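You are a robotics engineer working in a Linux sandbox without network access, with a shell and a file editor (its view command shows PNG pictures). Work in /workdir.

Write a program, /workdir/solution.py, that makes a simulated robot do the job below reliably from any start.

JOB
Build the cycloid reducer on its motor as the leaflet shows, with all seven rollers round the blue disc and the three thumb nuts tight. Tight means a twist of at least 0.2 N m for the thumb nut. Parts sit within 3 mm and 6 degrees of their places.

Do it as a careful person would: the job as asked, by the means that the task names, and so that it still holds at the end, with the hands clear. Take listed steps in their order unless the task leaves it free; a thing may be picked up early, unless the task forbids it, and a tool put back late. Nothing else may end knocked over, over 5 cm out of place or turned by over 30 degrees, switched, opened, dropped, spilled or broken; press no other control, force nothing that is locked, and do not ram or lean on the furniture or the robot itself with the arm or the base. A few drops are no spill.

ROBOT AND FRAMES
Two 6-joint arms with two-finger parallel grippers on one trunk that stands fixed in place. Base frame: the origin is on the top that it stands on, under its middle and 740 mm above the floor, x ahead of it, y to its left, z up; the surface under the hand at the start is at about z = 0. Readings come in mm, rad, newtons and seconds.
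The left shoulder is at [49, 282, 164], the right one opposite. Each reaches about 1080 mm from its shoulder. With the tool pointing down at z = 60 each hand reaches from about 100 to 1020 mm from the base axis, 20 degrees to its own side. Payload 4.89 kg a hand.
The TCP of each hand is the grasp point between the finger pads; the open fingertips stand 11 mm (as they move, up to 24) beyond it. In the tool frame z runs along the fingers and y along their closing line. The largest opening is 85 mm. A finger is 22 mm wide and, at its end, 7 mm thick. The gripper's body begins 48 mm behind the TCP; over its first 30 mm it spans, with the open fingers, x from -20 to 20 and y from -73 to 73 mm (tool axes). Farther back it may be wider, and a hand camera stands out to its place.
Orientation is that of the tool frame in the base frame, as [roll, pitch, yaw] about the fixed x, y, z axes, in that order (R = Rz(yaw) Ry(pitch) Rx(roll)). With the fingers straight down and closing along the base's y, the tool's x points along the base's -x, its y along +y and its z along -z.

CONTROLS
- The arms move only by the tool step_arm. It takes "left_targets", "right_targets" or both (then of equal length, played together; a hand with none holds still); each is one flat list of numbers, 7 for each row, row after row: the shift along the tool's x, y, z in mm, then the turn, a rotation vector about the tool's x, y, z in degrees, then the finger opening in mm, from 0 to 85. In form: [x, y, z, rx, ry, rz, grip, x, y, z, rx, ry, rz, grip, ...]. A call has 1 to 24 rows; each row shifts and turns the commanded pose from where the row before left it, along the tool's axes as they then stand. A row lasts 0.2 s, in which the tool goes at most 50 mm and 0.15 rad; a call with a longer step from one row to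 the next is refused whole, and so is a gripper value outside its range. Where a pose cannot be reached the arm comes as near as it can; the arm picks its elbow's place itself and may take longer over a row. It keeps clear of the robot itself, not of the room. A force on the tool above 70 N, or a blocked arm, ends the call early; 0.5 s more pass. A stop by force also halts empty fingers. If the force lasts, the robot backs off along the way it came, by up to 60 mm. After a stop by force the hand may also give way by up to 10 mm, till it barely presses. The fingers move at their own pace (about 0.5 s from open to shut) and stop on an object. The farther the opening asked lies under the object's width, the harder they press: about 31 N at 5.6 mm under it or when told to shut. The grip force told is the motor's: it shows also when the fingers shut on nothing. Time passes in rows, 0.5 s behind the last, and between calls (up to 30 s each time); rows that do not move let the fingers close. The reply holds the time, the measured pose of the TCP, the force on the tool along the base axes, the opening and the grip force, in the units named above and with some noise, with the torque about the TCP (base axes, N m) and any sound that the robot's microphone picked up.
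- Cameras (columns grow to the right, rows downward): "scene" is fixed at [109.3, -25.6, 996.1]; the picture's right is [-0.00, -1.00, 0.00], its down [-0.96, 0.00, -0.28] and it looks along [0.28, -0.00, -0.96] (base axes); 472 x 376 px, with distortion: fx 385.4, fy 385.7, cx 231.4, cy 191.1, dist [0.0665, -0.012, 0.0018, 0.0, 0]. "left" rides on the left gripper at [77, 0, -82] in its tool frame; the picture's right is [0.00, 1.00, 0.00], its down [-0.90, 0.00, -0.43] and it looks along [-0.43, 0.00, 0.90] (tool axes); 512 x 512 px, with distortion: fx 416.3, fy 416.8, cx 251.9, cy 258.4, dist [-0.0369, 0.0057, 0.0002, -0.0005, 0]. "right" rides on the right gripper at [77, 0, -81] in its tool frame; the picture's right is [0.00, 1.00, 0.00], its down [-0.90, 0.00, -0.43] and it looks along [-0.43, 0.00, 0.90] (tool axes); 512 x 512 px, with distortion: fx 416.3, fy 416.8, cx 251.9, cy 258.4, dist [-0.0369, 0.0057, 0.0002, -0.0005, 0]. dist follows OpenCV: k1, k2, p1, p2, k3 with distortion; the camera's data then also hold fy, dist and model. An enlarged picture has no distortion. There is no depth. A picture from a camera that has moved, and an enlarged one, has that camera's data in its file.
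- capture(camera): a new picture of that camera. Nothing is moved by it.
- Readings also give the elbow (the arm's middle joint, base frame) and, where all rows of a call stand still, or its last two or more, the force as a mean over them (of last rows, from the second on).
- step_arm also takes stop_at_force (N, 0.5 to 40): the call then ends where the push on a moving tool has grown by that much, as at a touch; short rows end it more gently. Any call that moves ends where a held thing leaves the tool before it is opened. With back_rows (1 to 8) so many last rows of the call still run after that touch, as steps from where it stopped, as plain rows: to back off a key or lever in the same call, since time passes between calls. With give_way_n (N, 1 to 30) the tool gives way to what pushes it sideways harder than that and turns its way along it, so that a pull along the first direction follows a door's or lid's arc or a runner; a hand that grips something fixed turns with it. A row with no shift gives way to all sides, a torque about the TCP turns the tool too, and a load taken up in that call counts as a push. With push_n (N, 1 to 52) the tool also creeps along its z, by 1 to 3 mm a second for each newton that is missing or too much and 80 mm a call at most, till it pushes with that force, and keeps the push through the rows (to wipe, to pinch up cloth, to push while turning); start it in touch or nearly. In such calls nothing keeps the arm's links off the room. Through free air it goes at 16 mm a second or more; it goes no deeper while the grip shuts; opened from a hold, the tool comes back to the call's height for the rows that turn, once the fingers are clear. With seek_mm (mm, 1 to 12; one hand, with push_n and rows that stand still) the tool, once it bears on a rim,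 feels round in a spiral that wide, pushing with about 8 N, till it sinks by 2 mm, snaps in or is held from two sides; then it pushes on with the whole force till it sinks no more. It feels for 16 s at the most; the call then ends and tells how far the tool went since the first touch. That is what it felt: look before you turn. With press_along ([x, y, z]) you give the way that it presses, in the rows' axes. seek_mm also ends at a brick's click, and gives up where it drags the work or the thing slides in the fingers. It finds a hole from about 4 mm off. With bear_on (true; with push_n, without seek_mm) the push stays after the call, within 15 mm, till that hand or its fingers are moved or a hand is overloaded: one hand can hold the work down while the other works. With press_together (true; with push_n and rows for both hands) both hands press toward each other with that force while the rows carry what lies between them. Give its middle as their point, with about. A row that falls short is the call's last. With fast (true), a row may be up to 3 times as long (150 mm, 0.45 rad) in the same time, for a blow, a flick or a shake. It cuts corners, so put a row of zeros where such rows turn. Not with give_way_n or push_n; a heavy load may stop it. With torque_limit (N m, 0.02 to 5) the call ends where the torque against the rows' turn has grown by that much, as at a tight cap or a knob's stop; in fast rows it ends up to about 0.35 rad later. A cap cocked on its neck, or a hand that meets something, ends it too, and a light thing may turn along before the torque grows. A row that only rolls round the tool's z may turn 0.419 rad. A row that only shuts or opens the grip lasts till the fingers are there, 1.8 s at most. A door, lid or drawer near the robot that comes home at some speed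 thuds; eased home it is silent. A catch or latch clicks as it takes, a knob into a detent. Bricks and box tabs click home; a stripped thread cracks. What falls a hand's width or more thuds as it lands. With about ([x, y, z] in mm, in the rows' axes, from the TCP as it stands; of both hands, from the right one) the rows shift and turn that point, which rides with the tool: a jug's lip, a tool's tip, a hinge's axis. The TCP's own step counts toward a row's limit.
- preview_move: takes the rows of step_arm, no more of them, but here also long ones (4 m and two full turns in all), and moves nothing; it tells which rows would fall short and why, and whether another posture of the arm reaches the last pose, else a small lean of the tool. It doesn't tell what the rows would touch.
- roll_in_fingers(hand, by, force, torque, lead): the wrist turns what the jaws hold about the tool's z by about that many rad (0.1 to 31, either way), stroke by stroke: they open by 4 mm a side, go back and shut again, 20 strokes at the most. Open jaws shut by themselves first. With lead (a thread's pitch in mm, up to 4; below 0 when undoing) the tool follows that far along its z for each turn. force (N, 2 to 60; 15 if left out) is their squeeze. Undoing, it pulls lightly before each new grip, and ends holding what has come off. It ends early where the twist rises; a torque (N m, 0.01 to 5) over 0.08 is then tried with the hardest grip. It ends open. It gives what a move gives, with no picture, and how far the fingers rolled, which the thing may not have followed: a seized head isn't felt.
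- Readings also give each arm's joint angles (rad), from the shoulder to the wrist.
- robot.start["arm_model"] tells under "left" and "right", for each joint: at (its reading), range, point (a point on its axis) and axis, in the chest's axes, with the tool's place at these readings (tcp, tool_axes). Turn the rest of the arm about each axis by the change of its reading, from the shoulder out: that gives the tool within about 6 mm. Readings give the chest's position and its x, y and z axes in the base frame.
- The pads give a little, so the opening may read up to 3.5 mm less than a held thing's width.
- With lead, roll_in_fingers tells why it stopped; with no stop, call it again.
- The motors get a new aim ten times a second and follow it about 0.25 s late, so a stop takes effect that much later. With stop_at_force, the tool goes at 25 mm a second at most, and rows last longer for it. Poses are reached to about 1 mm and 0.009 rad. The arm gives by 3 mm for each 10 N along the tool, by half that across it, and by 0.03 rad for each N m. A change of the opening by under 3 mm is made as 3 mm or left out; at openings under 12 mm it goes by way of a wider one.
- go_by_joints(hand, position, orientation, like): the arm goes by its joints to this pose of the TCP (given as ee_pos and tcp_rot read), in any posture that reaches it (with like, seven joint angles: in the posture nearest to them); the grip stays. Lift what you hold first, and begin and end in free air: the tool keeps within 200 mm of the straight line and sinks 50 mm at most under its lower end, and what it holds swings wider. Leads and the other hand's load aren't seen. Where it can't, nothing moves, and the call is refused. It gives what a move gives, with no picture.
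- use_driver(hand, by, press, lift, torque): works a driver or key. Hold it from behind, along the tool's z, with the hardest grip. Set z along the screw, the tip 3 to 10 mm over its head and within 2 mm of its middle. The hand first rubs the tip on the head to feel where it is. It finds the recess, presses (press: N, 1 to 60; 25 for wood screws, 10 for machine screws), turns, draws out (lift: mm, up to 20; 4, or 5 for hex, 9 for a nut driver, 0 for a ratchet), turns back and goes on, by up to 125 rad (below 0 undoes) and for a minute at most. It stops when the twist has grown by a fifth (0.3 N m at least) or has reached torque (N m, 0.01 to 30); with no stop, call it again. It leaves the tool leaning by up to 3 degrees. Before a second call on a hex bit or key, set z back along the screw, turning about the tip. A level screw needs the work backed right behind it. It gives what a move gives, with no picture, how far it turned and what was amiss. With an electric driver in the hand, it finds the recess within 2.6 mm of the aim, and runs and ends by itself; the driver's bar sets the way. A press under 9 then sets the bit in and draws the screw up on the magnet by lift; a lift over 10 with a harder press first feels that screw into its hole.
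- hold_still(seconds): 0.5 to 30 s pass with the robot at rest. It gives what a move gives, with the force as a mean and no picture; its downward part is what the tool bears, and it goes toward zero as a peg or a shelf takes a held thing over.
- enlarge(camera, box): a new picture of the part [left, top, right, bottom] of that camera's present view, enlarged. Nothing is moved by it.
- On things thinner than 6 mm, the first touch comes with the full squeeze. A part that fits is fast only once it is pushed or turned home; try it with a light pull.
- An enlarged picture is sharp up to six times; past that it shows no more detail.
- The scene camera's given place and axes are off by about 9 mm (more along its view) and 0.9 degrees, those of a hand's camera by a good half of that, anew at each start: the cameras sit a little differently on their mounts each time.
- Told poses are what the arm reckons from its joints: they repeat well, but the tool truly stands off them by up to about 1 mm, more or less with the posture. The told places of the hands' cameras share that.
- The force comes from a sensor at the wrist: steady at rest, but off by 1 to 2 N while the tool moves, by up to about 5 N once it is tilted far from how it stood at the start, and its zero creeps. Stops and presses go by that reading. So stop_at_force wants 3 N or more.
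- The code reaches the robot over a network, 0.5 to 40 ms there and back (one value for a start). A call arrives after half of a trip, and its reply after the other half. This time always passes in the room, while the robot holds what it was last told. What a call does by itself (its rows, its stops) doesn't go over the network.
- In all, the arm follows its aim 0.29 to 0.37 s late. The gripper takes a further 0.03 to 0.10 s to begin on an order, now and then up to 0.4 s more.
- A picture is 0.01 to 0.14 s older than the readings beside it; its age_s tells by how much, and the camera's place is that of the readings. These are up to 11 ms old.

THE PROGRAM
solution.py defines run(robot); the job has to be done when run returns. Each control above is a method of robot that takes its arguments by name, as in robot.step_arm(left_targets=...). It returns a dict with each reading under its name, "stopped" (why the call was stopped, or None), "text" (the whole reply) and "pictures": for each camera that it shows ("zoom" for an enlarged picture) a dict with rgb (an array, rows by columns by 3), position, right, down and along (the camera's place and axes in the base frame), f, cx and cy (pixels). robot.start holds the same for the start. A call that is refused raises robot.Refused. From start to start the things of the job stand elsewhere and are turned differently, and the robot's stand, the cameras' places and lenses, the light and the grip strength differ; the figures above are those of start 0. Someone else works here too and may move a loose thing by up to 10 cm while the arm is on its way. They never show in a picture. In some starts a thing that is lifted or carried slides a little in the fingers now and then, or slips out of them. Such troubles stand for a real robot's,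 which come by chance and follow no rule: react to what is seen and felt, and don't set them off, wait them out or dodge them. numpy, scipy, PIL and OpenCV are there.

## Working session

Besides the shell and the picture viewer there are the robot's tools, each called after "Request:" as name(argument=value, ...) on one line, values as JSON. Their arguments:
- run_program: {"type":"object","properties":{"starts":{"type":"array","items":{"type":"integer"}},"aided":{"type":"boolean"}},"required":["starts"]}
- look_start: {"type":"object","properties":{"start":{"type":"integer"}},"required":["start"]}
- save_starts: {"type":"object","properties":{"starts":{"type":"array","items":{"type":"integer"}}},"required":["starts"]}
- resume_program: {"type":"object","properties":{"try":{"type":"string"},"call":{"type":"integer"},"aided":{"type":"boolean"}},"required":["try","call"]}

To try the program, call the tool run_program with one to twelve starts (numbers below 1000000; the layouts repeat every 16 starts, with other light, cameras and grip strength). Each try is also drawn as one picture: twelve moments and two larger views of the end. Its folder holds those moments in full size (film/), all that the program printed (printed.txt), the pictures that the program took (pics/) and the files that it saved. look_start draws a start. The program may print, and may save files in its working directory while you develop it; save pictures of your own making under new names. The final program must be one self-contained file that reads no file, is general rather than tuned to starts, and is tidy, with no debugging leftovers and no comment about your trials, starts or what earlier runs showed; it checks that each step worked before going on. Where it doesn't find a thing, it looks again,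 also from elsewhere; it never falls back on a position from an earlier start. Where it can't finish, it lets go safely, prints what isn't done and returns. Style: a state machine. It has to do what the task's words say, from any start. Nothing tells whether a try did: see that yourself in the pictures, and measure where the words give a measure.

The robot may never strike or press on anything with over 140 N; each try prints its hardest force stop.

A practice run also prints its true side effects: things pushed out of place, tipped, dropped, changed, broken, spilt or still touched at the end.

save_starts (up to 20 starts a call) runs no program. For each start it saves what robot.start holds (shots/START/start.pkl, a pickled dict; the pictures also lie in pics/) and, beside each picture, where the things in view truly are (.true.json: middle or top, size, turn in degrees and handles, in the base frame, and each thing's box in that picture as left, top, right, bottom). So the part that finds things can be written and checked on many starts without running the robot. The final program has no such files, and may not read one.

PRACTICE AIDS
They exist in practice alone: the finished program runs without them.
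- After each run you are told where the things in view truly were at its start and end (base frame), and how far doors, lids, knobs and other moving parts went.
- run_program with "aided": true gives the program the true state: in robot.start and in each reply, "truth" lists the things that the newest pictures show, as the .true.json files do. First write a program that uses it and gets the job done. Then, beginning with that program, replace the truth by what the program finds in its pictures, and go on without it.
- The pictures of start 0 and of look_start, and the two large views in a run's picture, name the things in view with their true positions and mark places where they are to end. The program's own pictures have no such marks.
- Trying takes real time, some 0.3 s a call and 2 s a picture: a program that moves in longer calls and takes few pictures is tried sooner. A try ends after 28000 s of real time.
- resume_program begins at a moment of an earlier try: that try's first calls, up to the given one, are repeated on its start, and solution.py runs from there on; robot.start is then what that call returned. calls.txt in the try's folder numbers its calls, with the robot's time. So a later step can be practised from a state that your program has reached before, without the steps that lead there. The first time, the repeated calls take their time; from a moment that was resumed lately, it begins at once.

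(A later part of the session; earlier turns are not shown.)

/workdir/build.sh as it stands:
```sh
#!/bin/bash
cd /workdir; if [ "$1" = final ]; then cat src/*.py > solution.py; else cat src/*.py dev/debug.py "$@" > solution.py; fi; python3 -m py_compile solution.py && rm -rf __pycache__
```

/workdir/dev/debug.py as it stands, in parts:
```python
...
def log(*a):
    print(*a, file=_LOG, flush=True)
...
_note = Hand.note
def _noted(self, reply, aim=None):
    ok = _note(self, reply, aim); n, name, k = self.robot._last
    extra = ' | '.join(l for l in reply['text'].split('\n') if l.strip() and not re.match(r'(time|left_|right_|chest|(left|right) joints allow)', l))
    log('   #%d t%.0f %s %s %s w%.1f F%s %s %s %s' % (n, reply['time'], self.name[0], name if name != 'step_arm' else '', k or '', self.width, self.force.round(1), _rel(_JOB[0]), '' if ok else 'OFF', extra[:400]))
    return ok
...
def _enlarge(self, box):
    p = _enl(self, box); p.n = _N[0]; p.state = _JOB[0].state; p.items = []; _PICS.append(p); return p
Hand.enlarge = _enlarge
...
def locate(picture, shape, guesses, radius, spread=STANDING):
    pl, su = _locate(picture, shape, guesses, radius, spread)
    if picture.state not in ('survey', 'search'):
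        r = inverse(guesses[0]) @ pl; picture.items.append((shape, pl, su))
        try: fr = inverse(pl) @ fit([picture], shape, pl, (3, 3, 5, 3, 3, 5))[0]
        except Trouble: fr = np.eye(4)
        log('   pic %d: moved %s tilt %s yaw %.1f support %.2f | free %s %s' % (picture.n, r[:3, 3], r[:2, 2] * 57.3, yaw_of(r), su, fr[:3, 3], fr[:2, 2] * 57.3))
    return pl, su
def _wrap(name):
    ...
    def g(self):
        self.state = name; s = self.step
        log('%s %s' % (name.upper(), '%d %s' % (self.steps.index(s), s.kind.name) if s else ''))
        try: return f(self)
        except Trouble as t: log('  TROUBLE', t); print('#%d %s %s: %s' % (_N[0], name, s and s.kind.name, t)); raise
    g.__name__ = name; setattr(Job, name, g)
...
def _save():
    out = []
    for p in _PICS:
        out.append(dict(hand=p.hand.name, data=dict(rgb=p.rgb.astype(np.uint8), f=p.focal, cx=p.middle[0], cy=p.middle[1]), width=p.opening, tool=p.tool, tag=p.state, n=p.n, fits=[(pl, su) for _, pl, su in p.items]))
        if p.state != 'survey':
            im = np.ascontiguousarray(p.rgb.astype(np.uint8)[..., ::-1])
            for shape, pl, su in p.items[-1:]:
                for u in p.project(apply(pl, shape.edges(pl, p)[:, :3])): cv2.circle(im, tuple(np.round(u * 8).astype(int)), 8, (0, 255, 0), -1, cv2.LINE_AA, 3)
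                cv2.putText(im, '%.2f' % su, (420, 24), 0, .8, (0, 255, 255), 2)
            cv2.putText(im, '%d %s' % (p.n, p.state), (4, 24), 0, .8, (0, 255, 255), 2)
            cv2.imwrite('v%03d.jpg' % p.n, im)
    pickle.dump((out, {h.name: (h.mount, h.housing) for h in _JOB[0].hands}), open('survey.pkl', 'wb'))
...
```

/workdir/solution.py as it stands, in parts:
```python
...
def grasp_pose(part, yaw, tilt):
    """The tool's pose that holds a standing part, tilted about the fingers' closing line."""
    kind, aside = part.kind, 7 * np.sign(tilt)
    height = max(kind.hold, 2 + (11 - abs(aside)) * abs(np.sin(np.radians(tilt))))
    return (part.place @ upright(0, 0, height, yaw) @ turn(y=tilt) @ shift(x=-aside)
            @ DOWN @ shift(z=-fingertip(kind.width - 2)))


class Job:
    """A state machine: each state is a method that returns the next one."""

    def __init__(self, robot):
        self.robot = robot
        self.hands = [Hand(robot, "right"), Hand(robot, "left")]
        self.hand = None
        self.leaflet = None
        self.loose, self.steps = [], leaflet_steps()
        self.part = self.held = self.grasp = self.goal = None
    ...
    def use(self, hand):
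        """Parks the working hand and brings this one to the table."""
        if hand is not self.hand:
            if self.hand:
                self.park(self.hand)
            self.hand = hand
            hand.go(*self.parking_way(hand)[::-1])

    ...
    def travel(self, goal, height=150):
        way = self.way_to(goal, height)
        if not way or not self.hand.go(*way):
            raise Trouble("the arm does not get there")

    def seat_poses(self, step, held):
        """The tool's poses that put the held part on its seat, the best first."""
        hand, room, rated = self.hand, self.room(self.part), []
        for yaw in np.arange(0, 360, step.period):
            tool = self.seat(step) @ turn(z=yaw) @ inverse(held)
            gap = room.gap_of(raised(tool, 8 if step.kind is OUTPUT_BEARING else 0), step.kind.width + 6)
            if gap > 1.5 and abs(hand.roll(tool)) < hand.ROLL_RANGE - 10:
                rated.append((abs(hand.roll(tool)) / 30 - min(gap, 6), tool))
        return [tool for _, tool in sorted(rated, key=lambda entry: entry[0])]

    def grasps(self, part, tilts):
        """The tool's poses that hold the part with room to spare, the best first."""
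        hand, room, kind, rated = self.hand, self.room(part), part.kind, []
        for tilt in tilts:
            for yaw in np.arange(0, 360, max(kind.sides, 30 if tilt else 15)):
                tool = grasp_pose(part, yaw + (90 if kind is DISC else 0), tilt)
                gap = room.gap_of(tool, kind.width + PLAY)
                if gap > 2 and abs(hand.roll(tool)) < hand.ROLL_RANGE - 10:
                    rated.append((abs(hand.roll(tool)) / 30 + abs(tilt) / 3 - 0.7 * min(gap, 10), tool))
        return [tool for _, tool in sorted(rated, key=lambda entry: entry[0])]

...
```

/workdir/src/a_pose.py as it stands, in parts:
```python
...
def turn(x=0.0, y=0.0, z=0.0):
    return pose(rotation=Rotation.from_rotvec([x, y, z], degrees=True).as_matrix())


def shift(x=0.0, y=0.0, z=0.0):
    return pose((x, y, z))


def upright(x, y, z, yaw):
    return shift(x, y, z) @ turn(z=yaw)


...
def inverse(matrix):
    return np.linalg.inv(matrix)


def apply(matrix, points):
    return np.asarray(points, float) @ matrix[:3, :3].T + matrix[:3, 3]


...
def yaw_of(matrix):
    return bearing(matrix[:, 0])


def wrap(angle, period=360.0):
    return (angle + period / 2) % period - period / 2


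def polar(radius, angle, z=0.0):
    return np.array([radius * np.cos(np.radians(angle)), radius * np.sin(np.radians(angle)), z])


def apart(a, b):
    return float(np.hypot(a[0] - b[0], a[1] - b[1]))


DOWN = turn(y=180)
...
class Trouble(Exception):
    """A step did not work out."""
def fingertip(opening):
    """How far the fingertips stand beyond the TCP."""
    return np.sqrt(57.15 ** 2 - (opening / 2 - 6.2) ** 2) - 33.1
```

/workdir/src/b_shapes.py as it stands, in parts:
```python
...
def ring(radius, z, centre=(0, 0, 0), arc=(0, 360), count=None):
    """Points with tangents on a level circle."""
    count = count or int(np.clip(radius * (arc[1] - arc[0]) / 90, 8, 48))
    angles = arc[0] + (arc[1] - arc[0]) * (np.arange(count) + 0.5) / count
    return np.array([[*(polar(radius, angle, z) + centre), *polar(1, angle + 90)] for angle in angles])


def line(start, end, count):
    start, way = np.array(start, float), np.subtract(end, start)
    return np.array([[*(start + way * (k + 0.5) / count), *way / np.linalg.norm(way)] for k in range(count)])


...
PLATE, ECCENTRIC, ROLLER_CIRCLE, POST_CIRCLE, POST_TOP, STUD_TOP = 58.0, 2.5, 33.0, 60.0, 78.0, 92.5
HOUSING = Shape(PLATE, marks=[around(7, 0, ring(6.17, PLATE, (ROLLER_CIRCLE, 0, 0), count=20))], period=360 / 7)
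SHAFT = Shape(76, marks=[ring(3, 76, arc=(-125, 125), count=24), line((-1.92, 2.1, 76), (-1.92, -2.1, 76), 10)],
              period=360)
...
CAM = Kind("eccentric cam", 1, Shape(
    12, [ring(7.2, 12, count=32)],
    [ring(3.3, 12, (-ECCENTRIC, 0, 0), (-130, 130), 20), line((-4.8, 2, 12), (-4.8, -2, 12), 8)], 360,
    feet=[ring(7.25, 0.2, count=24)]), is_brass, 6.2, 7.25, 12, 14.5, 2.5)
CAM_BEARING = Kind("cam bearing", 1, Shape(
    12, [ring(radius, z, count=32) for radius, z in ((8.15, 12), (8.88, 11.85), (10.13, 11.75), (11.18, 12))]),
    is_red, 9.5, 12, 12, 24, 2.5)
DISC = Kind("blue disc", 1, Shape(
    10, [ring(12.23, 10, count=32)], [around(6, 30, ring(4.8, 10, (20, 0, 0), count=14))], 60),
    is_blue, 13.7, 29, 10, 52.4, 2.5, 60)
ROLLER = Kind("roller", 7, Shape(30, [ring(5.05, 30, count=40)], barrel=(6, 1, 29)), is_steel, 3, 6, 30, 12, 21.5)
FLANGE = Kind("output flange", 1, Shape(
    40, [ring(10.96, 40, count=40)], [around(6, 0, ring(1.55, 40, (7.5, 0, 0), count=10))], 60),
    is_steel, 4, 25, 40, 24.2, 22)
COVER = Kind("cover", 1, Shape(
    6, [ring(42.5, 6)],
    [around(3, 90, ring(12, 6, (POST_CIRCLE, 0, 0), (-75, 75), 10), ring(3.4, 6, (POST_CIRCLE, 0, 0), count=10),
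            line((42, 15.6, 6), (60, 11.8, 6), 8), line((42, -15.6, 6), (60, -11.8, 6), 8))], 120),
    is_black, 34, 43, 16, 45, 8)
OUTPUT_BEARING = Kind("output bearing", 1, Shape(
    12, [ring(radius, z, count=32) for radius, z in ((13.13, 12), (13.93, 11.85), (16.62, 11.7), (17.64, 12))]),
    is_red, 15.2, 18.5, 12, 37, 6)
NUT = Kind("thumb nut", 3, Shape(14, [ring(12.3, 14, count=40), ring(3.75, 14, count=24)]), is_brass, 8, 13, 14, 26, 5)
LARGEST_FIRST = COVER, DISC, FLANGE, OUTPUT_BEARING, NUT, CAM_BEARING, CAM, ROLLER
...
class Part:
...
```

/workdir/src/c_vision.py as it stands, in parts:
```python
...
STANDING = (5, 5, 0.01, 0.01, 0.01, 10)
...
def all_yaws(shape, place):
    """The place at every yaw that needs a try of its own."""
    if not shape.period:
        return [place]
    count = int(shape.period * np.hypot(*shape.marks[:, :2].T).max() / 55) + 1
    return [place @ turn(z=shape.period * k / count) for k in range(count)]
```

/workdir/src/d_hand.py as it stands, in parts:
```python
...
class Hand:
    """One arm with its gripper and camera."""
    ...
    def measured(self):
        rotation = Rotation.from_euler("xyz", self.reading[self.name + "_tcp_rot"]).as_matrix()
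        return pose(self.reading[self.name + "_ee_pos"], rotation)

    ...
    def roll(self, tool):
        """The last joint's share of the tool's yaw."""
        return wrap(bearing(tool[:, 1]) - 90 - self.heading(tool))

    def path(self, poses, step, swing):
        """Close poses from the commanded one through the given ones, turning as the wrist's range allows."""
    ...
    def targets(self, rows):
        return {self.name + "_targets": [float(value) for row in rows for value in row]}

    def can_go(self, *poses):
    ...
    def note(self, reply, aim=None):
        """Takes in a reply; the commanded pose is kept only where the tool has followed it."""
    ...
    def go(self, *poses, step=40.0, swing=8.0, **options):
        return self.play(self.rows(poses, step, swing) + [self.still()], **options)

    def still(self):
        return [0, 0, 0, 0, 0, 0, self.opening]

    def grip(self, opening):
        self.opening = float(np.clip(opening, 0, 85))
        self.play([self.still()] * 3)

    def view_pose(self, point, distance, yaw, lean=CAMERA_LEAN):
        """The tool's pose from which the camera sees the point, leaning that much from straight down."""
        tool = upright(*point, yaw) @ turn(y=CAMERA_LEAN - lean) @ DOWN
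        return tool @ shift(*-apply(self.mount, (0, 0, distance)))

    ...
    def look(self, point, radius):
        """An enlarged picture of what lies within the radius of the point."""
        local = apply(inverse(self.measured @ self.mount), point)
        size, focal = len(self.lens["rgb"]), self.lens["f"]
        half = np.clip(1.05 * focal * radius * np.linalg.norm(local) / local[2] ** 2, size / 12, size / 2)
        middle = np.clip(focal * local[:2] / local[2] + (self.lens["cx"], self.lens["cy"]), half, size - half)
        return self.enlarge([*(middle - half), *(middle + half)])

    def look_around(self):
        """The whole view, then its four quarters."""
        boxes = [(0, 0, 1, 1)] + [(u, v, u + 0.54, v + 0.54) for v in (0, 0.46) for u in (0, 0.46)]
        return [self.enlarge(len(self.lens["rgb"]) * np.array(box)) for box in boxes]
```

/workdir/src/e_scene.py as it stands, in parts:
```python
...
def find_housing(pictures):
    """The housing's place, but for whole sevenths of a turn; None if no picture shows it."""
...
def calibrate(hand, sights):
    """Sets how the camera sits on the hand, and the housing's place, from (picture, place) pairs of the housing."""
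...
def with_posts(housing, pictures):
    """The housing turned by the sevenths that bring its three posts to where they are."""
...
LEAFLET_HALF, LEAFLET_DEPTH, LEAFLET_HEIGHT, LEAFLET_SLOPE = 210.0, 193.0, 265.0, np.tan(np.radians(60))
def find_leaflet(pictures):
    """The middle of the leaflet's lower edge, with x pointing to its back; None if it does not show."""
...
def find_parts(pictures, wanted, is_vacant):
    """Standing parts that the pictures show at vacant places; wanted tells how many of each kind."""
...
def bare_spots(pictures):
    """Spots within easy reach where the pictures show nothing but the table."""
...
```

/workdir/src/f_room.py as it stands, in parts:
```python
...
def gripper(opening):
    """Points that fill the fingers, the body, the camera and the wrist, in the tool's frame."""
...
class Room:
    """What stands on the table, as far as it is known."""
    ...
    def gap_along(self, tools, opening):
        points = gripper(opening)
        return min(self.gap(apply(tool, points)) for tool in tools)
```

View /workdir/dev/m1.png

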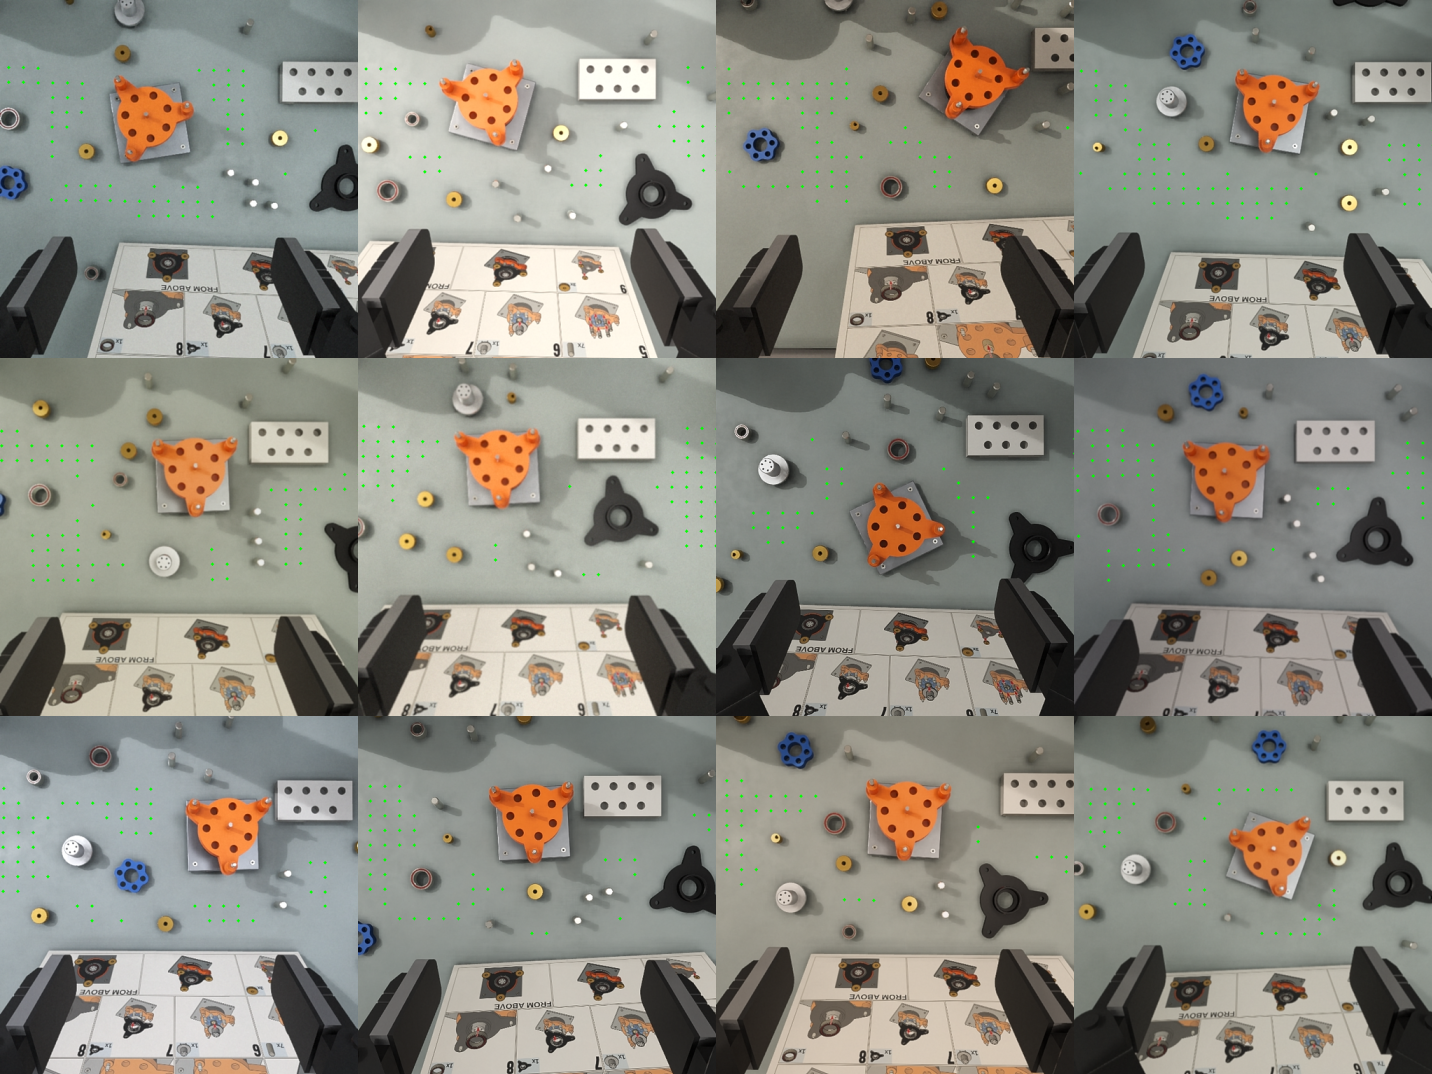

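```bash
cd /workdir && cp src/g_job.py dev/g_job_v1.txt && cat > src/g_job.py <<'E'


# ---------------------------------------------------------------- the leaflet's steps

@dataclass(eq=False)
class Step:
    kind: Kind
    offset: np.ndarray      # the seat in the housing's frame
    entry: float            # how far over the seat the part first meets something
    period: float           # the seat's symmetry
    drop: float = 0         # how far over the seat the fingers leave the part
    done: bool = False


def leaflet_steps(crank):
    """The steps for a motor shaft that stands at that angle."""
    eccentric = turn(z=crank) @ shift(ECCENTRIC, 0, PLATE)
    return ([Step(CAM, eccentric, 18, 360),
             Step(CAM_BEARING, eccentric, 12, 15),
             Step(DISC, eccentric @ turn(z=-crank * 7 / 6), 12, 60)]
            + [Step(ROLLER, shift(*polar(ROLLER_CIRCLE, 360 * k / 7, 48)), 20, 15) for k in (3, 4, 2, 5, 1, 6, 0)]
            + [Step(FLANGE, upright(0, 0, 60, -crank / 6), 8, 60),
               Step(COVER, shift(z=POST_TOP), 22, 120),
               Step(OUTPUT_BEARING, shift(z=84), 16, 15, drop=4)]
            + [Step(NUT, shift(*polar(POST_CIRCLE, angle, 84)), 8.5, 15, drop=6.5) for angle in (90, 210, 330)])


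# ---------------------------------------------------------------- the job

PARK_HEIGHT, CARRY_HEIGHT, PLAY, PATIENCE = 430.0, 112.0, 10.0, 8


def raised(tool, height):
    return shift(z=height) @ tool


def lean_of(place):
    return np.degrees(np.arccos(min(1, abs(place[2, 2]))))


def grasp_pose(part, yaw, tilt):
    """The tool's pose that holds a standing part, tilted about the fingers' closing line."""
    kind, aside = part.kind, 7 * np.sign(tilt)
    height = max(kind.hold, 2 + (11 - abs(aside)) * abs(np.sin(np.radians(tilt))))
    return (part.place @ upright(0, 0, height, yaw) @ turn(y=tilt) @ shift(x=-aside)
            @ DOWN @ shift(z=-fingertip(kind.width - 2)))


class Job:
    """A state machine: each state is a method that returns the next one."""

    def __init__(self, robot):
        self.robot = robot
        self.hands = [Hand(robot, "right"), Hand(robot, "left")]
        self.hand = self.leaflet = None
        self.steps, self.troubles = leaflet_steps(0), 0
        self.loose, self.phantoms, self.bare, self.failed_grasps = [], [], [], []
        self.part = self.grasp = self.held = self.goal = self.last_seen = None

    def run(self):
        state = self.survey
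        while state:
            try:
                state = state()
            except (Trouble, self.robot.Refused) as trouble:
                print(f"{state.__name__}: {trouble}")
                self.troubles += 1
                state = self.recover if self.troubles < PATIENCE + 4 else None
        left = [step.kind.name for step in self.steps if not step.done]
        print("Not fitted: " + ", ".join(left) if left else "The reducer is built.")

    # ------------------------------------------------------------ what is known

    @property
    def step(self):
        return next((step for step in self.steps if not step.done), None)

    def seat(self, step):
        return self.hand.housing @ step.offset

    def room(self):
        built = [Part(step.kind, self.seat(step)) for step in self.steps if step.done]
        return Room(self.hand.housing, self.leaflet, self.loose + built)

    def missing(self):
        """How many parts of each kind are neither fitted nor found."""
        return {kind: sum(step.kind is kind and not step.done for step in self.steps)
                - sum(part.kind is kind for part in self.loose) for kind in LARGEST_FIRST}

    def is_vacant(self, kind, spot):
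        """Whether a part of that kind may lie there, for all that is known."""
        if self.leaflet is not None:
            x, y, _ = apply(inverse(self.leaflet), spot)
            if x > -3 and abs(y) < LEAFLET_HALF + 3:
                return False
        return (-60 < spot[0] < 700 and abs(spot[1]) < 600
                and np.abs(apply(inverse(self.hand.housing), spot)[:2]).max() > 55
                and all(apart(spot, part.place[:3, 3]) > part.kind.radius + kind.radius - 3 for part in self.loose)
                and sum(part.kind is kind and apart(spot, part.place[:3, 3]) < 6 for part in self.phantoms) < 2)

    # ------------------------------------------------------------ moving

    @staticmethod
    def parking_way(hand):
        return [upright(x, hand.side * y, PARK_HEIGHT, hand.side * yaw) @ DOWN
                for x, y, yaw in ((400, 250, 0), (430, 560, 0), (280, 800, 60), (60, 820, 80))]

    def park(self, hand):
        hand.go(raised(hand.aim, max(0, 300 - hand.aim[2, 3])), *self.parking_way(hand))

    def use(self, hand):
        """Parks the working hand and brings this one to the table."""
        if hand is not self.hand:
            if self.hand:
                self.park(self.hand)
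            self.hand = hand
            hand.go(*self.parking_way(hand)[::-1])

    def way_to(self, goal, height, then=()):
        """A clear way to the goal, with the TCP at that height or more, from which the arm can go on as told."""
        hand, room = self.hand, self.room()
        up, over = (raised(tool, max(0, height - tool[2, 3])) for tool in (hand.aim, goal))
        level = max(up[2, 3], over[2, 3])
        detours = [[], [upright(330, hand.side * 60, level, hand.side * -50) @ DOWN],
                   [raised(tool, 310 - tool[2, 3]) for tool in (up, over)]]
        for detour in detours:
            way = [up, *detour, over, goal]
            if room.gap_along(hand.path(way, 25, 15)[2:], hand.opening) > 1 and hand.can_go(*way, *then):
                return way
        return None

    def follow(self, way):
        if not way or not self.hand.go(*way):
            raise Trouble(self.hand.reading["stopped"] or "the arm does not get there")

    def view(self, point, distance):
        """Pictures of the surroundings of a point, from each side that the working hand can take."""
        hand = self.hand
        for yaw, lean in ((0, 10), (-100, 10), (100, 10), (0, 30), (-50, 30), (50, 30), (-150, 30), (150, 30)):
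            way = self.way_to(hand.view_pose(point, distance, hand.side * yaw, lean), 200)
            if way and hand.go(*way):
                yield hand.look_around()

    def sight(self, kind, guesses, radius, spread=STANDING):
        """Looks closely at a part from where the hand is."""
        picture = self.hand.look(apply(guesses[0], (0, 0, kind.shape.level)), kind.shape.extent + radius + 2)
        return locate(picture, kind.shape, guesses, radius, spread)

    def sight_housing(self, rough):
        hand, top, sights = self.hand, np.array([*rough[:2, 3], PLATE]), []
        for yaw, distance, aside in ((0, 290, 80), (0, 290, -80), (-100, 190, 0), (100, 190, 0), (0, 190, 0)):
            hand.go(hand.view_pose(top, distance, yaw) @ shift(y=aside))
            picture = hand.look(top, 85)
            guesses = [upright(*top[:2], z, yaw_of(rough)) for z in range(-28, 29, 4)]
            place, support = locate(picture, HOUSING, guesses, 30, (10, 10, 15, 1, 1, 3))
            if support > 0.8:
                sights.append((picture, place))
        calibrate(hand, sights)
        hand.housing = with_posts(hand.housing, [picture for picture, _ in sights])
        hand.look(apply(hand.housing, (0, 0, SHAFT.level)), 8)

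    # ------------------------------------------------------------ planning

    def seat_poses(self, step, held):
        """The tool's poses that put the held part on its seat, the best first."""
        hand, room, rated = self.hand, self.room(), []
        for yaw in np.arange(0, 360, step.period):
            tool = self.seat(step) @ turn(z=yaw) @ inverse(held)
            gap = room.gap_along([raised(tool, step.drop)], step.kind.width + 6)
            if gap > 1.5 and abs(hand.roll(tool)) < hand.ROLL_RANGE - 10:
                rated.append((abs(hand.roll(tool)) / 30 - min(gap, 6), tool))
        return [tool for _, tool in sorted(rated, key=lambda entry: entry[0])]

    def grasps(self, part, tilts):
        """The tool's poses that hold the part with room to spare, the best first."""
        hand, room, kind, rated = self.hand, self.room(), part.kind, []
        for tilt in tilts:
            for yaw in np.arange(0, 360, max(kind.sides, 30 if tilt else 15)):
                tool = grasp_pose(part, yaw + (90 if kind is DISC else 0), tilt)
                gap = room.gap_along([tool], kind.width + PLAY)
                failures = sum(apart(tool[:3, 3], other[:3, 3]) < 15 and tool[:3, 1] @ other[:3, 1] > 0.8
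                               for other in self.failed_grasps)
                if gap > 1 and abs(hand.roll(tool)) < hand.ROLL_RANGE - 10:
                    rated.append((abs(hand.roll(tool)) / 30 + abs(tilt) / 3 - 0.7 * min(gap, 10) + 8 * failures, tool))
        return [tool for _, tool in sorted(rated, key=lambda entry: entry[0])]

    def hover(self, grasp):
        return raised(grasp, self.part.kind.height - self.part.kind.hold + 25)

    def awkwardness(self, hand, spot):
        reach = apart(hand.base, spot)
        return 10 * max(0, 260 - reach) + 2 * max(0, reach - 650) + (hand is not self.hand) * 100

    # ------------------------------------------------------------ states

    def survey(self):
        for hand in self.hands:
            hand.go(raised(hand.aim, PARK_HEIGHT - hand.aim[2, 3]))
        self.park(self.hands[1])
        self.hand, pictures = self.hands[0], []
        for hand in self.hands:
            self.use(hand)
            own = []
            for x, y, yaw, lean in ((400, 330, 0, 0), (130, 130, -100, 10), (400, 40, 0, 0)):
                hand.go(hand.view_pose((x, hand.side * y, 0), 480, hand.side * yaw, lean))
                own += hand.look_around()
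            self.sight_housing(find_housing(own[::5]))
            pictures += own
        self.leaflet, self.bare = find_leaflet(pictures[::5]), bare_spots(pictures[::5])
        self.loose = find_parts(pictures, self.missing(), self.is_vacant)
        return self.choose

    def choose(self):
        """Picks the part, the hand and the grasp for the next step."""
        step = self.step
        if not step or self.troubles >= PATIENCE:
            return self.finish
        parts = [part for part in self.loose if part.kind is step.kind]
        if not parts or self.last_seen is not None:
            return self.search
        part = self.part = min(parts, key=lambda part: self.awkwardness(self.hand, part.place[:3, 3]))
        self.loose.remove(part)
        for tilts in ((0,), (10, -10, 20, -20, 30, -30, 45, -45)):
            for hand in sorted(self.hands, key=lambda hand: self.awkwardness(hand, part.place[:3, 3])):
                self.use(hand)
                hand.opening = step.kind.width + PLAY
                for self.grasp in self.grasps(part, tilts):
                    if self.way_to(self.hover(self.grasp), 150, [self.grasp]) and (any(tilts) or any(
                            hand.can_go(raised(goal, 60), goal)
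                            for goal in self.seat_poses(step, inverse(self.grasp) @ part.place)[:6])):
                        return self.approach
        self.phantoms.append(part)
        raise Trouble(f"no hand reaches the {part.kind.name}")

    def search(self):
        """Looks for the step's part: round the place where it was last, or else all over the table."""
        kind, last, self.last_seen = self.step.kind, self.last_seen, None
        spots = [(x, y, 0) for y in (450, 200, 0, -200, -450) for x in (130, 400)] if last is None else [last]
        for spot in sorted(spots, key=lambda spot: -self.hand.side * spot[1]):
            self.use(min(self.hands, key=lambda hand: self.awkwardness(hand, spot)))
            self.hand.opening = 85
            for _, pictures in zip(range(3 if last is not None or self.troubles else 1), self.view((*spot[:2], 0), 340)):
                found = find_parts(pictures, self.missing(), self.is_vacant)
                self.loose += found
                if any(part.kind is kind for part in found):
                    return self.choose
        raise Trouble(f"the {kind.name} is not to be seen")

    def approach(self):
        """Goes over the part and measures its place."""
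        part, shape = self.part, self.part.kind.shape
        self.follow(self.way_to(self.hover(self.grasp), 150))
        place, support = self.sight(part.kind, all_yaws(shape, part.place), 10)
        if support < 0.45:
            self.phantoms.append(part)
            self.failed_grasps.append(self.grasp)
            raise Trouble(f"the {part.kind.name} is not where it was")
        place = upright(*place[:3, 3], yaw_of(part.place) + (
            wrap(yaw_of(place) - yaw_of(part.place), shape.period) if shape.period else 0))
        self.grasp, part.place = place @ inverse(part.place) @ self.grasp, place
        return self.pick

    def pick(self):
        """Grips the part and measures how it sits between the fingers."""
        hand, part, kind = self.hand, self.part, self.part.kind
        self.failed_grasps.append(self.grasp)
        self.follow([raised(self.grasp, kind.height - kind.hold + 6)])
        if not hand.go(self.grasp, step=5, stop_at_force=8):
            raise Trouble("something is in the fingers' way")
        hand.grip(kind.width - 8)
        place, support = self.sight(kind, [part.place], 4, (2, 2, 0.01, 0.3, 0.3, 3))
        if abs(hand.width - kind.width) > 3 or support < 0.45:
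            raise Trouble(f"the fingers do not hold the {kind.name} well")
        self.failed_grasps.pop()
        self.held = inverse(hand.measured) @ place
        return self.carry if lean_of(self.grasp) < 1 else self.put_down

    def carry(self):
        """Brings the part over its seat."""
        step = self.step
        for goal in self.seat_poses(step, self.held):
            way = self.way_to(raised(goal, step.entry + 12), CARRY_HEIGHT + self.held[2, 3], [raised(goal, step.drop)])
            if way:
                self.goal = goal @ self.held
                self.follow(way)
                return self.align
        raise Trouble("the hand does not reach the seat")

    def align(self):
        """Checks the part in the fingers and the housing under it."""
        hand, kind = self.hand, self.step.kind
        guess = hand.measured @ self.held
        place, support = self.sight(kind, [guess], 8, (2, 2, 0.1, 1, 1, 3))
        hand.look(apply(hand.housing, (0, 0, POST_TOP)), 85)
        slide = inverse(guess) @ place
        if support < 0.45 or abs(hand.width - kind.width) > 3:
            raise Trouble(f"the {kind.name} has slipped")
        self.held = inverse(hand.measured) @ place
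        if np.linalg.norm(apply(slide, (0, 0, kind.shape.level)) - (0, 0, kind.shape.level)) > 1 or lean_of(slide) > 2:
            raise Trouble(f"the {kind.name} has slid in the fingers")
        return self.insert

    def insert(self):
        """Lowers the part by feel."""
        hand, step = self.hand, self.step
        goal = self.goal @ inverse(self.held)

        def is_down():
            return hand.measured[2, 3] - goal[2, 3] < step.drop + 1.5

        self.follow([raised(goal, step.entry + 2)])
        for force in (5, 8, 12):
            hand.go(raised(goal, step.drop - 3), step=3, stop_at_force=force)
            if is_down():
                return self.tighten if step.kind is NUT else self.release
        hand.note(self.robot.step_arm(**hand.targets([hand.still()] * 2), push_n=10, seek_mm=3))
        if not is_down():
            raise Trouble(f"the {step.kind.name} does not go in")
        return self.tighten if step.kind is NUT else self.release

    def tighten(self):
        """Runs the nut down its stud until the twist rises."""
        hand, rolled = self.hand, 0.0
        goal, self.held = self.goal @ inverse(self.held), None
        for _ in range(6):
            hand.note(self.robot.roll_in_fingers(hand=hand.name, by=15, force=15, torque=0.35, lead=1.0))
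            hand.opening = hand.width
            rolled += hand.reading["fingers rolled"]
            if "twist" in hand.reading["text"]:
                return self.release
            hand.go(raised(goal, max(0, self.step.drop - rolled / (2 * np.pi))))
        raise Trouble("the nut does not get tight")

    def release(self):
        hand = self.hand
        hand.grip(max(hand.opening, self.step.kind.width + 6))
        self.held = None
        hand.go(raised(hand.aim, 35), step=10)
        return self.check

    def check(self):
        """Looks whether the part sits on its seat."""
        hand, step = self.hand, self.step
        hand.look(apply(hand.housing, (0, 0, POST_TOP)), 85)
        place, support = self.sight(step.kind, [self.seat(step)], 8, (1, 1, 3, 2, 2, 10))
        step.done, self.part, self.troubles = True, None, 0
        return self.choose

    def put_down(self):
        """Stands the held part on a free spot, to be gripped anew."""
        hand, part, room = self.hand, self.part, self.room()
        spots = [spot for spot in self.bare if room.gap(spot + ring(part.kind.radius, 1)[:, :3], 50) > 20]
        for spot in sorted(spots, key=lambda spot: apart(spot, hand.aim[:3, 3]) + self.awkwardness(hand, spot)):
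            goals = [upright(*spot, yaw) @ inverse(self.held) for yaw in range(0, 360, 30)]
            for goal in sorted(goals, key=lambda goal: abs(hand.roll(goal)))[:6]:
                goal = raised(goal, max(0, 1.5 - apply(goal, gripper(part.kind.width))[:, 2].min()))
                way = (room.gap_along([goal], part.kind.width + PLAY) > 8
                       and self.way_to(raised(goal, 15), CARRY_HEIGHT + goal[2, 3], [goal]))
                if way:
                    self.follow(way)
                    hand.go(raised(goal, -5), step=3, stop_at_force=4)
                    place = hand.measured @ self.held
                    hand.grip(part.kind.width + PLAY)
                    self.part = self.held = None
                    self.loose.append(Part(part.kind, upright(*place[:2, 3], 0, yaw_of(place))))
                    hand.go(raised(hand.aim, 60), step=10)
                    return self.choose
        raise Trouble("there is no free spot within reach")

    def recover(self):
        """Frees the hand after a trouble."""
        hand, part = self.hand, self.part
        if self.held is not None and abs(hand.width - part.kind.width) < 3:
            return self.put_down
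        if part:
            self.last_seen = part.place[:3, 3] if self.held is None else hand.measured[:3, 3]
            hand.grip(part.kind.width + PLAY)
            hand.go(raised(hand.aim, max(0, 150 - hand.aim[2, 3])), step=10)
        self.part = self.held = None
        return self.choose

    def finish(self):
        self.park(self.hand)


def run(robot):
    Job(robot).run()
E
sed -i 's/is_red, 15.2, 18.5, 12, 37, 6)/is_red, 15.2, 18.5, 12, 37, 7)/' src/b_shapes.py
python3 - <<'E'
s=open('/workdir/dev/debug.py').read()
s=s.replace("except Trouble as t: log('  TROUBLE', t); print('#%d %s %s: %s' % (_N[0], name, s and s.kind.name, t)); raise","except Trouble as t: log('  TROUBLE', t); print('#%d step %s' % (_N[0], s and self.steps.index(s)), end=' '); raise")
s=s.replace("if picture.state not in ('survey', 'search'):","if picture.state not in ('survey', 'search', 'calibrate'):")
s=s.replace("p.state = _JOB[0].state; p.items = []","p.state = _JOB[0].state; p.items = []; j = _JOB[0]; p.info = dict(step=j.steps.index(j.step) if j.step else 16, held=j.held, housing=self.housing)")
s=s.replace("tag=p.state, n=p.n,","tag=p.state, n=p.n, **p.info,")
s=s.replace("    ok = _note(self, reply, aim); n, name, k = self.robot._last\n","    ok = _note(self, reply, aim); n, name, k = self.robot._last\n    if name == 'roll_in_fingers': log('   keys', [x for x in reply if not x.startswith(('left', 'right'))], reply['stopped'], self.name, reply[self.name + '_ft_torque'])\n")
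open('/workdir/dev/debug.py','w').write(s)
E
grep -a "fingers rolled" runs/016_start13/log.txt | head -3 | cut -c150-500; ./build.sh
```

```text
 [0.93 2.15] yaw -0.6 OFF fingers rolled: 18.326 | strokes: 7
ilt [1.12 2.25] yaw -0.8 OFF fingers rolled: 15.708 | strokes: 6
 [ 1.57 -0.  ] yaw 4.3 OFF fingers rolled: 4.014 | strokes: 4 | stopped: the twist at the wrist rose to the torque asked for
```

Request:
run_program(starts=[1,2,3,4])

```text
start 1: the program ran to its end; ended at 1024 s after 629 calls; force stops 0; side effects: none; picture: runs/017_start1/film.png
truly, at the start (base frame, mm): reducer housing middle [277.0, -114.0, 46.0], turned 165.0 degrees; eccentric cam middle [151.0, -212.0, 6.0], turned -63.0 degrees; cam bearing middle [299.0, -241.0, 6.0], turned -128.0 degrees; lobed disc middle [325.0, -398.0, 5.0], turned 108.0 degrees; steel roller middle [462.0, -65.0, 15.0], turned 141.0 degrees; steel roller middle [312.0, 106.0, 15.0], turned 127.0 degrees; steel roller middle [457.0, 24.0, 15.0], turned 141.0 degrees; steel roller middle [260.0, 262.0, 15.0], turned 161.0 degrees; steel roller middle [165.0, 154.0, 15.0], turned 60.0 degrees; steel roller middle [407.0, -100.0, 15.0], turned -136.0 degrees; steel roller middle [382.0, -16.0, 15.0], turned -156.0 degrees; output flange middle [26.0, -147.0, 20.0], turned 70.0 degrees; reducer cover middle [410.0, 157.0, 8.0], turned 104.0 degrees; output bearing middle [418.0, -282.0, 6.0], turned -74.0 degrees; thumb nut middle [433.0, -171.0, 7.0], turned 6.0 degrees; thumb nut middle [342.0, -311.0, 7.0], turned -177.0 degrees
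truly, at the end (base frame, mm): reducer housing middle [277.0, -114.0, 46.0], turned 164.0 degrees; steel roller middle [252.0, -128.0, 63.0], turned 54.0 degrees; steel roller middle [266.0, -79.0, 63.0], turned 63.0 degrees; output flange middle [279.0, -109.0, 80.0], turned 44.0 degrees; reducer cover middle [269.0, -98.0, 87.0], turned 43.0 degrees; output bearing middle [279.0, -109.0, 91.0], turned -49.0 degrees; thumb nut middle [262.0, -167.0, 91.0], turned -2.0 degrees; thumb nut middle [337.0, -95.0, 91.0], turned 109.0 degrees; thumb nut middle [360.0, -201.0, 7.0], turned 18.0 degrees
#94 step 1 approach: the arm does not get there
#127 step 2 approach: the blue disc is not where it was
#304 step 7 align: the roller has slid in the fingers
#540 step 14 tighten: the nut does not get tight
#564 step 14 search: the thumb nut is not to be seen
#578 step 14 insert: the arm does not get there
#580 step 14 put_down: the arm does not get there
#599 step 14 insert: the arm does not get there
#601 step 14 put_down: the arm does not get there
#620 step 14 insert: the arm does not get there
#622 step 14 put_down: the arm does not get there
Not fitted: thumb nut, thumb nut

start 2: the program ran to its end; ended at 1220 s after 604 calls; force stops 0; side effects: none; picture: runs/017_start2/film.png
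truly, at the start (base frame, mm): reducer housing middle [249.0, 76.0, 46.0], turned -124.0 degrees; eccentric cam middle [309.0, -110.0, 6.0], turned -35.0 degrees; steel roller middle [2.0, 102.0, 15.0], turned 9.0 degrees; steel roller middle [129.0, -15.0, 15.0], turned -81.0 degrees; steel roller middle [311.0, 198.0, 15.0], turned 56.0 degrees; steel roller middle [172.0, -83.0, 15.0], turned 115.0 degrees; steel roller middle [107.0, 158.0, 15.0], turned 9.0 degrees; steel roller middle [120.0, 240.0, 15.0], turned -13.0 degrees; steel roller middle [251.0, 237.0, 15.0], turned -63.0 degrees; output flange middle [94.0, -136.0, 20.0], turned -120.0 degrees; reducer cover middle [319.0, 400.0, 8.0], turned -141.0 degrees; output bearing middle [411.0, -49.0, 6.0], turned 99.0 degrees; thumb nut middle [118.0, 31.0, 7.0], turned -159.0 degrees; thumb nut middle [409.0, 122.0, 7.0], turned -139.0 degrees; thumb nut middle [256.0, -67.0, 7.0], turned 150.0 degrees; reducer leaflet middle [563.0, 104.0, 133.0], turned -88.0 degrees
truly, at the end (base frame, mm): reducer housing middle [249.0, 77.0, 46.0], turned -123.0 degrees; steel roller middle [221.0, 103.0, 63.0], turned 17.0 degrees; steel roller middle [212.0, 76.0, 63.0], turned 48.0 degrees; output flange middle [245.0, 80.0, 80.0], turned -123.0 degrees; reducer cover middle [257.0, 72.0, 87.0], turned -123.0 degrees; output bearing middle [245.0, 79.0, 91.0], turned 97.0 degrees; thumb nut middle [310.0, 250.0, 7.0], turned -134.0 degrees; thumb nut middle [248.0, 140.0, 91.0], turned -156.0 degrees; thumb nut middle [295.0, 47.0, 91.0], turned 148.0 degrees
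#285 step 7 align: the roller has slid in the fingers
#376 step 11 approach: the arm does not get there
#398 step 11 align: the cover has slid in the fingers
#498 step 14 tighten: the nut does not get tight
#522 step 14 search: the thumb nut is not to be seen
#536 step 14 insert: the arm does not get there
#555 step 14 insert: the arm does not get there
#574 step 14 insert: the arm does not get there
#576 step 14 put_down: the arm does not get there
#595 step 14 insert: the arm does not get there
#597 step 14 put_down: the arm does not get there
Not fitted: thumb nut, thumb nut

start 3: the program did not end by itself; ended at 1715 s after 2076 calls; force stops 1, the hardest at 70 N; side effects: ct relay2 tipped; ct terminal2 tipped; ct relay1 was pushed out of place; ct relay2 was pushed out of place; ct leaflet was pushed out of place; ct terminal2 was pushed out of place; picture: runs/017_start3/film.png
truly, at the start (base frame, mm): reducer housing middle [289.0, -3.0, 46.0], turned -100.0 degrees; eccentric cam middle [340.0, -290.0, 6.0], turned 140.0 degrees; cam bearing middle [105.0, -37.0, 6.0], turned 145.0 degrees; lobed disc middle [179.0, -143.0, 5.0], turned -168.0 degrees; steel roller middle [298.0, 157.0, 15.0], turned -17.0 degrees; steel roller middle [414.0, 179.0, 15.0], turned 53.0 degrees; steel roller middle [471.0, 61.0, 15.0], turned -49.0 degrees; steel roller middle [347.0, 324.0, 15.0], turned -74.0 degrees; output flange middle [265.0, -167.0, 20.0], turned -3.0 degrees; reducer cover middle [43.0, 167.0, 8.0], turned 90.0 degrees; output bearing middle [256.0, -378.0, 6.0], turned 14.0 degrees; thumb nut middle [335.0, -109.0, 7.0], turned -110.0 degrees; thumb nut middle [341.0, 128.0, 7.0], turned 93.0 degrees; thumb nut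 middle [433.0, 127.0, 7.0], turned -143.0 degrees; reducer leaflet middle [618.0, 38.0, 133.0], turned -92.0 degrees; relay middle [330.0, 503.0, 24.0], turned 0.0 degrees
truly, at the end (base frame, mm): reducer housing middle [289.0, -3.0, 46.0], turned -100.0 degrees; steel roller middle [255.0, -18.0, 63.0], turned 52.0 degrees; output flange middle [283.0, -2.0, 80.0], turned 20.0 degrees; reducer cover middle [274.0, -13.0, 87.0], turned 140.0 degrees; output bearing middle [189.0, -430.0, 6.0], turned 6.0 degrees; thumb nut middle [335.0, -109.0, 7.0], turned -110.0 degrees; thumb nut middle [341.0, 128.0, 7.0], turned 93.0 degrees; thumb nut middle [433.0, 127.0, 7.0], turned -143.0 degrees
#257 step 9 align: the roller has slid in the fingers
#584 step 12 approach: the output bearing is not where it was
#610 step 12 search: the output bearing is not to be seen
#855 step 12 search: the output bearing is not to be seen
#1098 step 12 search: the output bearing is not to be seen
#1341 step 12 search: the output bearing is not to be seen
#1586 step 12 search: the output bearing is not to be seen
#1831 step 12 search: the output bearing is not to be seen
#2074 step 12 search: the output bearing is not to be seen
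Not fitted: output bearing, thumb nut, thumb nut, thumb nut

start 4: the program did not end by itself; ended at 912 s after 944 calls; force stops 0; side effects: none; picture: runs/017_start4/film.png
truly, at the start (base frame, mm): reducer housing middle [292.0, -9.0, 46.0], turned -88.0 degrees; cam bearing middle [293.0, -128.0, 6.0], turned -68.0 degrees; lobed disc middle [331.0, -348.0, 5.0], turned 21.0 degrees; steel roller middle [428.0, 98.0, 15.0], turned 121.0 degrees; steel roller middle [394.0, 94.0, 15.0], turned 121.0 degrees; output flange middle [428.0, -55.0, 20.0], turned 25.0 degrees; reducer cover middle [405.0, 286.0, 8.0], turned 23.0 degrees; output bearing middle [319.0, -259.0, 6.0], turned 169.0 degrees; thumb nut middle [191.0, -71.0, 7.0], turned -100.0 degrees; thumb nut middle [246.0, -113.0, 7.0], turned -167.0 degrees; thumb nut middle [178.0, -256.0, 7.0], turned -34.0 degrees; reducer leaflet middle [612.0, -16.0, 133.0], turned -91.0 degrees; relay middle [330.0, 453.0, 24.0], turned 0.0 degrees; terminal block middle [273.0, 453.0, 20.0], turned -90.0 degrees; relay middle [330.0, 517.0, 24.0], turned -90.0 degrees; roller holder middle [233.0, 150.0, 7.0], turned -90.0 degrees
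truly, at the end (base frame, mm): reducer housing middle [292.0, -9.0, 46.0], turned -88.0 degrees; lobed disc middle [287.0, -11.0, 63.0], turned 92.0 degrees; steel roller middle [255.0, -3.0, 63.0], turned -64.0 degrees; steel roller middle [319.0, 0.0, 63.0], turned 63.0 degrees; steel roller middle [262.0, -30.0, 63.0], turned 89.0 degrees; steel roller middle [314.0, -29.0, 63.0], turned 145.0 degrees; steel roller middle [271.0, 21.0, 63.0], turned 78.0 degrees; output flange middle [287.0, -9.0, 80.0], turned 32.0 degrees; reducer cover middle [451.0, 27.0, 8.0], turned -87.0 degrees; output bearing middle [319.0, -259.0, 6.0], turned 169.0 degrees; thumb nut middle [191.0, -71.0, 7.0], turned -100.0 degrees; thumb nut middle [246.0, -113.0, 7.0], turned -167.0 degrees; thumb nut middle [178.0, -256.0, 7.0], turned -34.0 degrees
#78 step 0 carry: stopped in row 11 (left hand): the held thing left the tool; the commanded pose is now the measured one
#119 step 1 align: the cam bearing has slid in the fingers
#200 step 4 align: the roller has slid in the fingers
#294 step 8 align: the roller has slid in the fingers
#363 step 11 approach: the arm does not get there
#387 step 11 search: the cover is not to be seen
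#426 step 11 approach: the cover is not where it was
#440 step 11 approach: the cover is not where it was
#461 step 11 approach: the cover is not where it was
#485 step 11 search: the cover is not to be seen
#728 step 11 search: the cover is not to be seen
#937 step 11 align: the cover has slid in the fingers
Not fitted: cover, output bearing, thumb nut, thumb nut, thumb nut
```

```bash
cd /workdir; ls -la runs/017_start3 | grep -v jpg; tail -3 runs/017_start3/printed.txt; tail -2 runs/017_start4/log.txt | cut -c1-200; for s in 1 2 3 4; do echo == $s; grep -B4 "TROUBLE.*slid" runs/017_start$s/log.txt | grep -E "pic|TROUBLE" | cut -c1-170; done
```

```text
total 165580
drwxr-xr-x  4 agent agent     20480 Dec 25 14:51 .
drwxr-xr-x 49 agent agent      4096 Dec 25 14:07 ..
-rw-r--r--  1 agent agent     47513 Jan  1  1970 calls.txt
drwxr-xr-x  2 agent agent      4096 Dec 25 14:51 film
-rw-r--r--  1 agent agent   1211756 Jan  1  1970 film.png
-rw-r--r--  1 agent agent    147679 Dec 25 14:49 log.txt
drwxr-xr-x  2 agent agent     69632 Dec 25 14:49 pics
-rw-r--r--  1 agent agent       587 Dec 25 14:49 printed.txt
-rw-r--r--  1 agent agent     57108 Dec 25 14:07 solution.py
-rw-r--r--  1 agent agent 126678265 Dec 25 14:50 survey.pkl
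#1831 step 12 search: the output bearing is not to be seen
#2074 step 12 search: the output bearing is not to be seen
Not fitted: output bearing, thumb nut, thumb nut, thumb nut
   #943 t909 l   w54.7 F[-0.4 -1.3  0.4]   
   #944 t912 l   w54.7 F[-0.3 -0.8  0.3]   
== 1
   pic 303: moved [-1.15  0.03  0.  ] tilt [2.12 0.14] yaw 2.2 support 0.81 | free [ 3.02 -2.81 -4.  ] [-0.75  1.13]
  TROUBLE the roller has slid in the fingers
== 2
   pic 284: moved [-1.06 -0.03 -0.02] tilt [1.97 0.37] yaw -7.7 support 0.99 | free [ 3.61  0.11 -3.66] [-0.9  -0.25]
  TROUBLE the roller has slid in the fingers
   pic 397: moved [-0.8  -0.85 -0.07] tilt [-0.22 -1.38] yaw 0.3 support 0.63 | free [ 0.01 -0.74 -1.85] [0.04 1.99]
  TROUBLE the cover has slid in the fingers
== 3
   pic 256: moved [-1.06 -0.57 -0.01] tilt [2.14 0.92] yaw 3.4 support 0.81 | free [ 4.13  0.62 -3.78] [-1.41 -0.52]
  TROUBLE the roller has slid in the fingers
== 4
   pic 118: moved [ 1.29 -1.75  0.05] tilt [-1.34 -1.46] yaw -1.0 support 0.65 | free [-0.31  1.18  1.23] [-1.23 -1.38]
  TROUBLE the cam bearing has slid in the fingers
   pic 199: moved [-2.43 -0.62  0.  ] tilt [2.35 0.57] yaw -0.4 support 0.78 | free [ 4.39  1.78 -4.39] [-0.91 -0.42]
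  TROUBLE the roller has slid in the fingers
   pic 293: moved [-1.06 -2.6   0.  ] tilt [1.47 1.39] yaw -3.1 support 0.89 | free [ 1.9   5.13 -5.16] [-1.7  -0.84]
  TROUBLE the roller has slid in the fingers
   pic 936: moved [ 0.55  0.78 -0.04] tilt [0.63 0.8 ] yaw 0.2 support 0.50 | free [ 0.11  1.34 -1.8 ] [-1.02 -0.78]
  TROUBLE the cover has slid in the fingers
```

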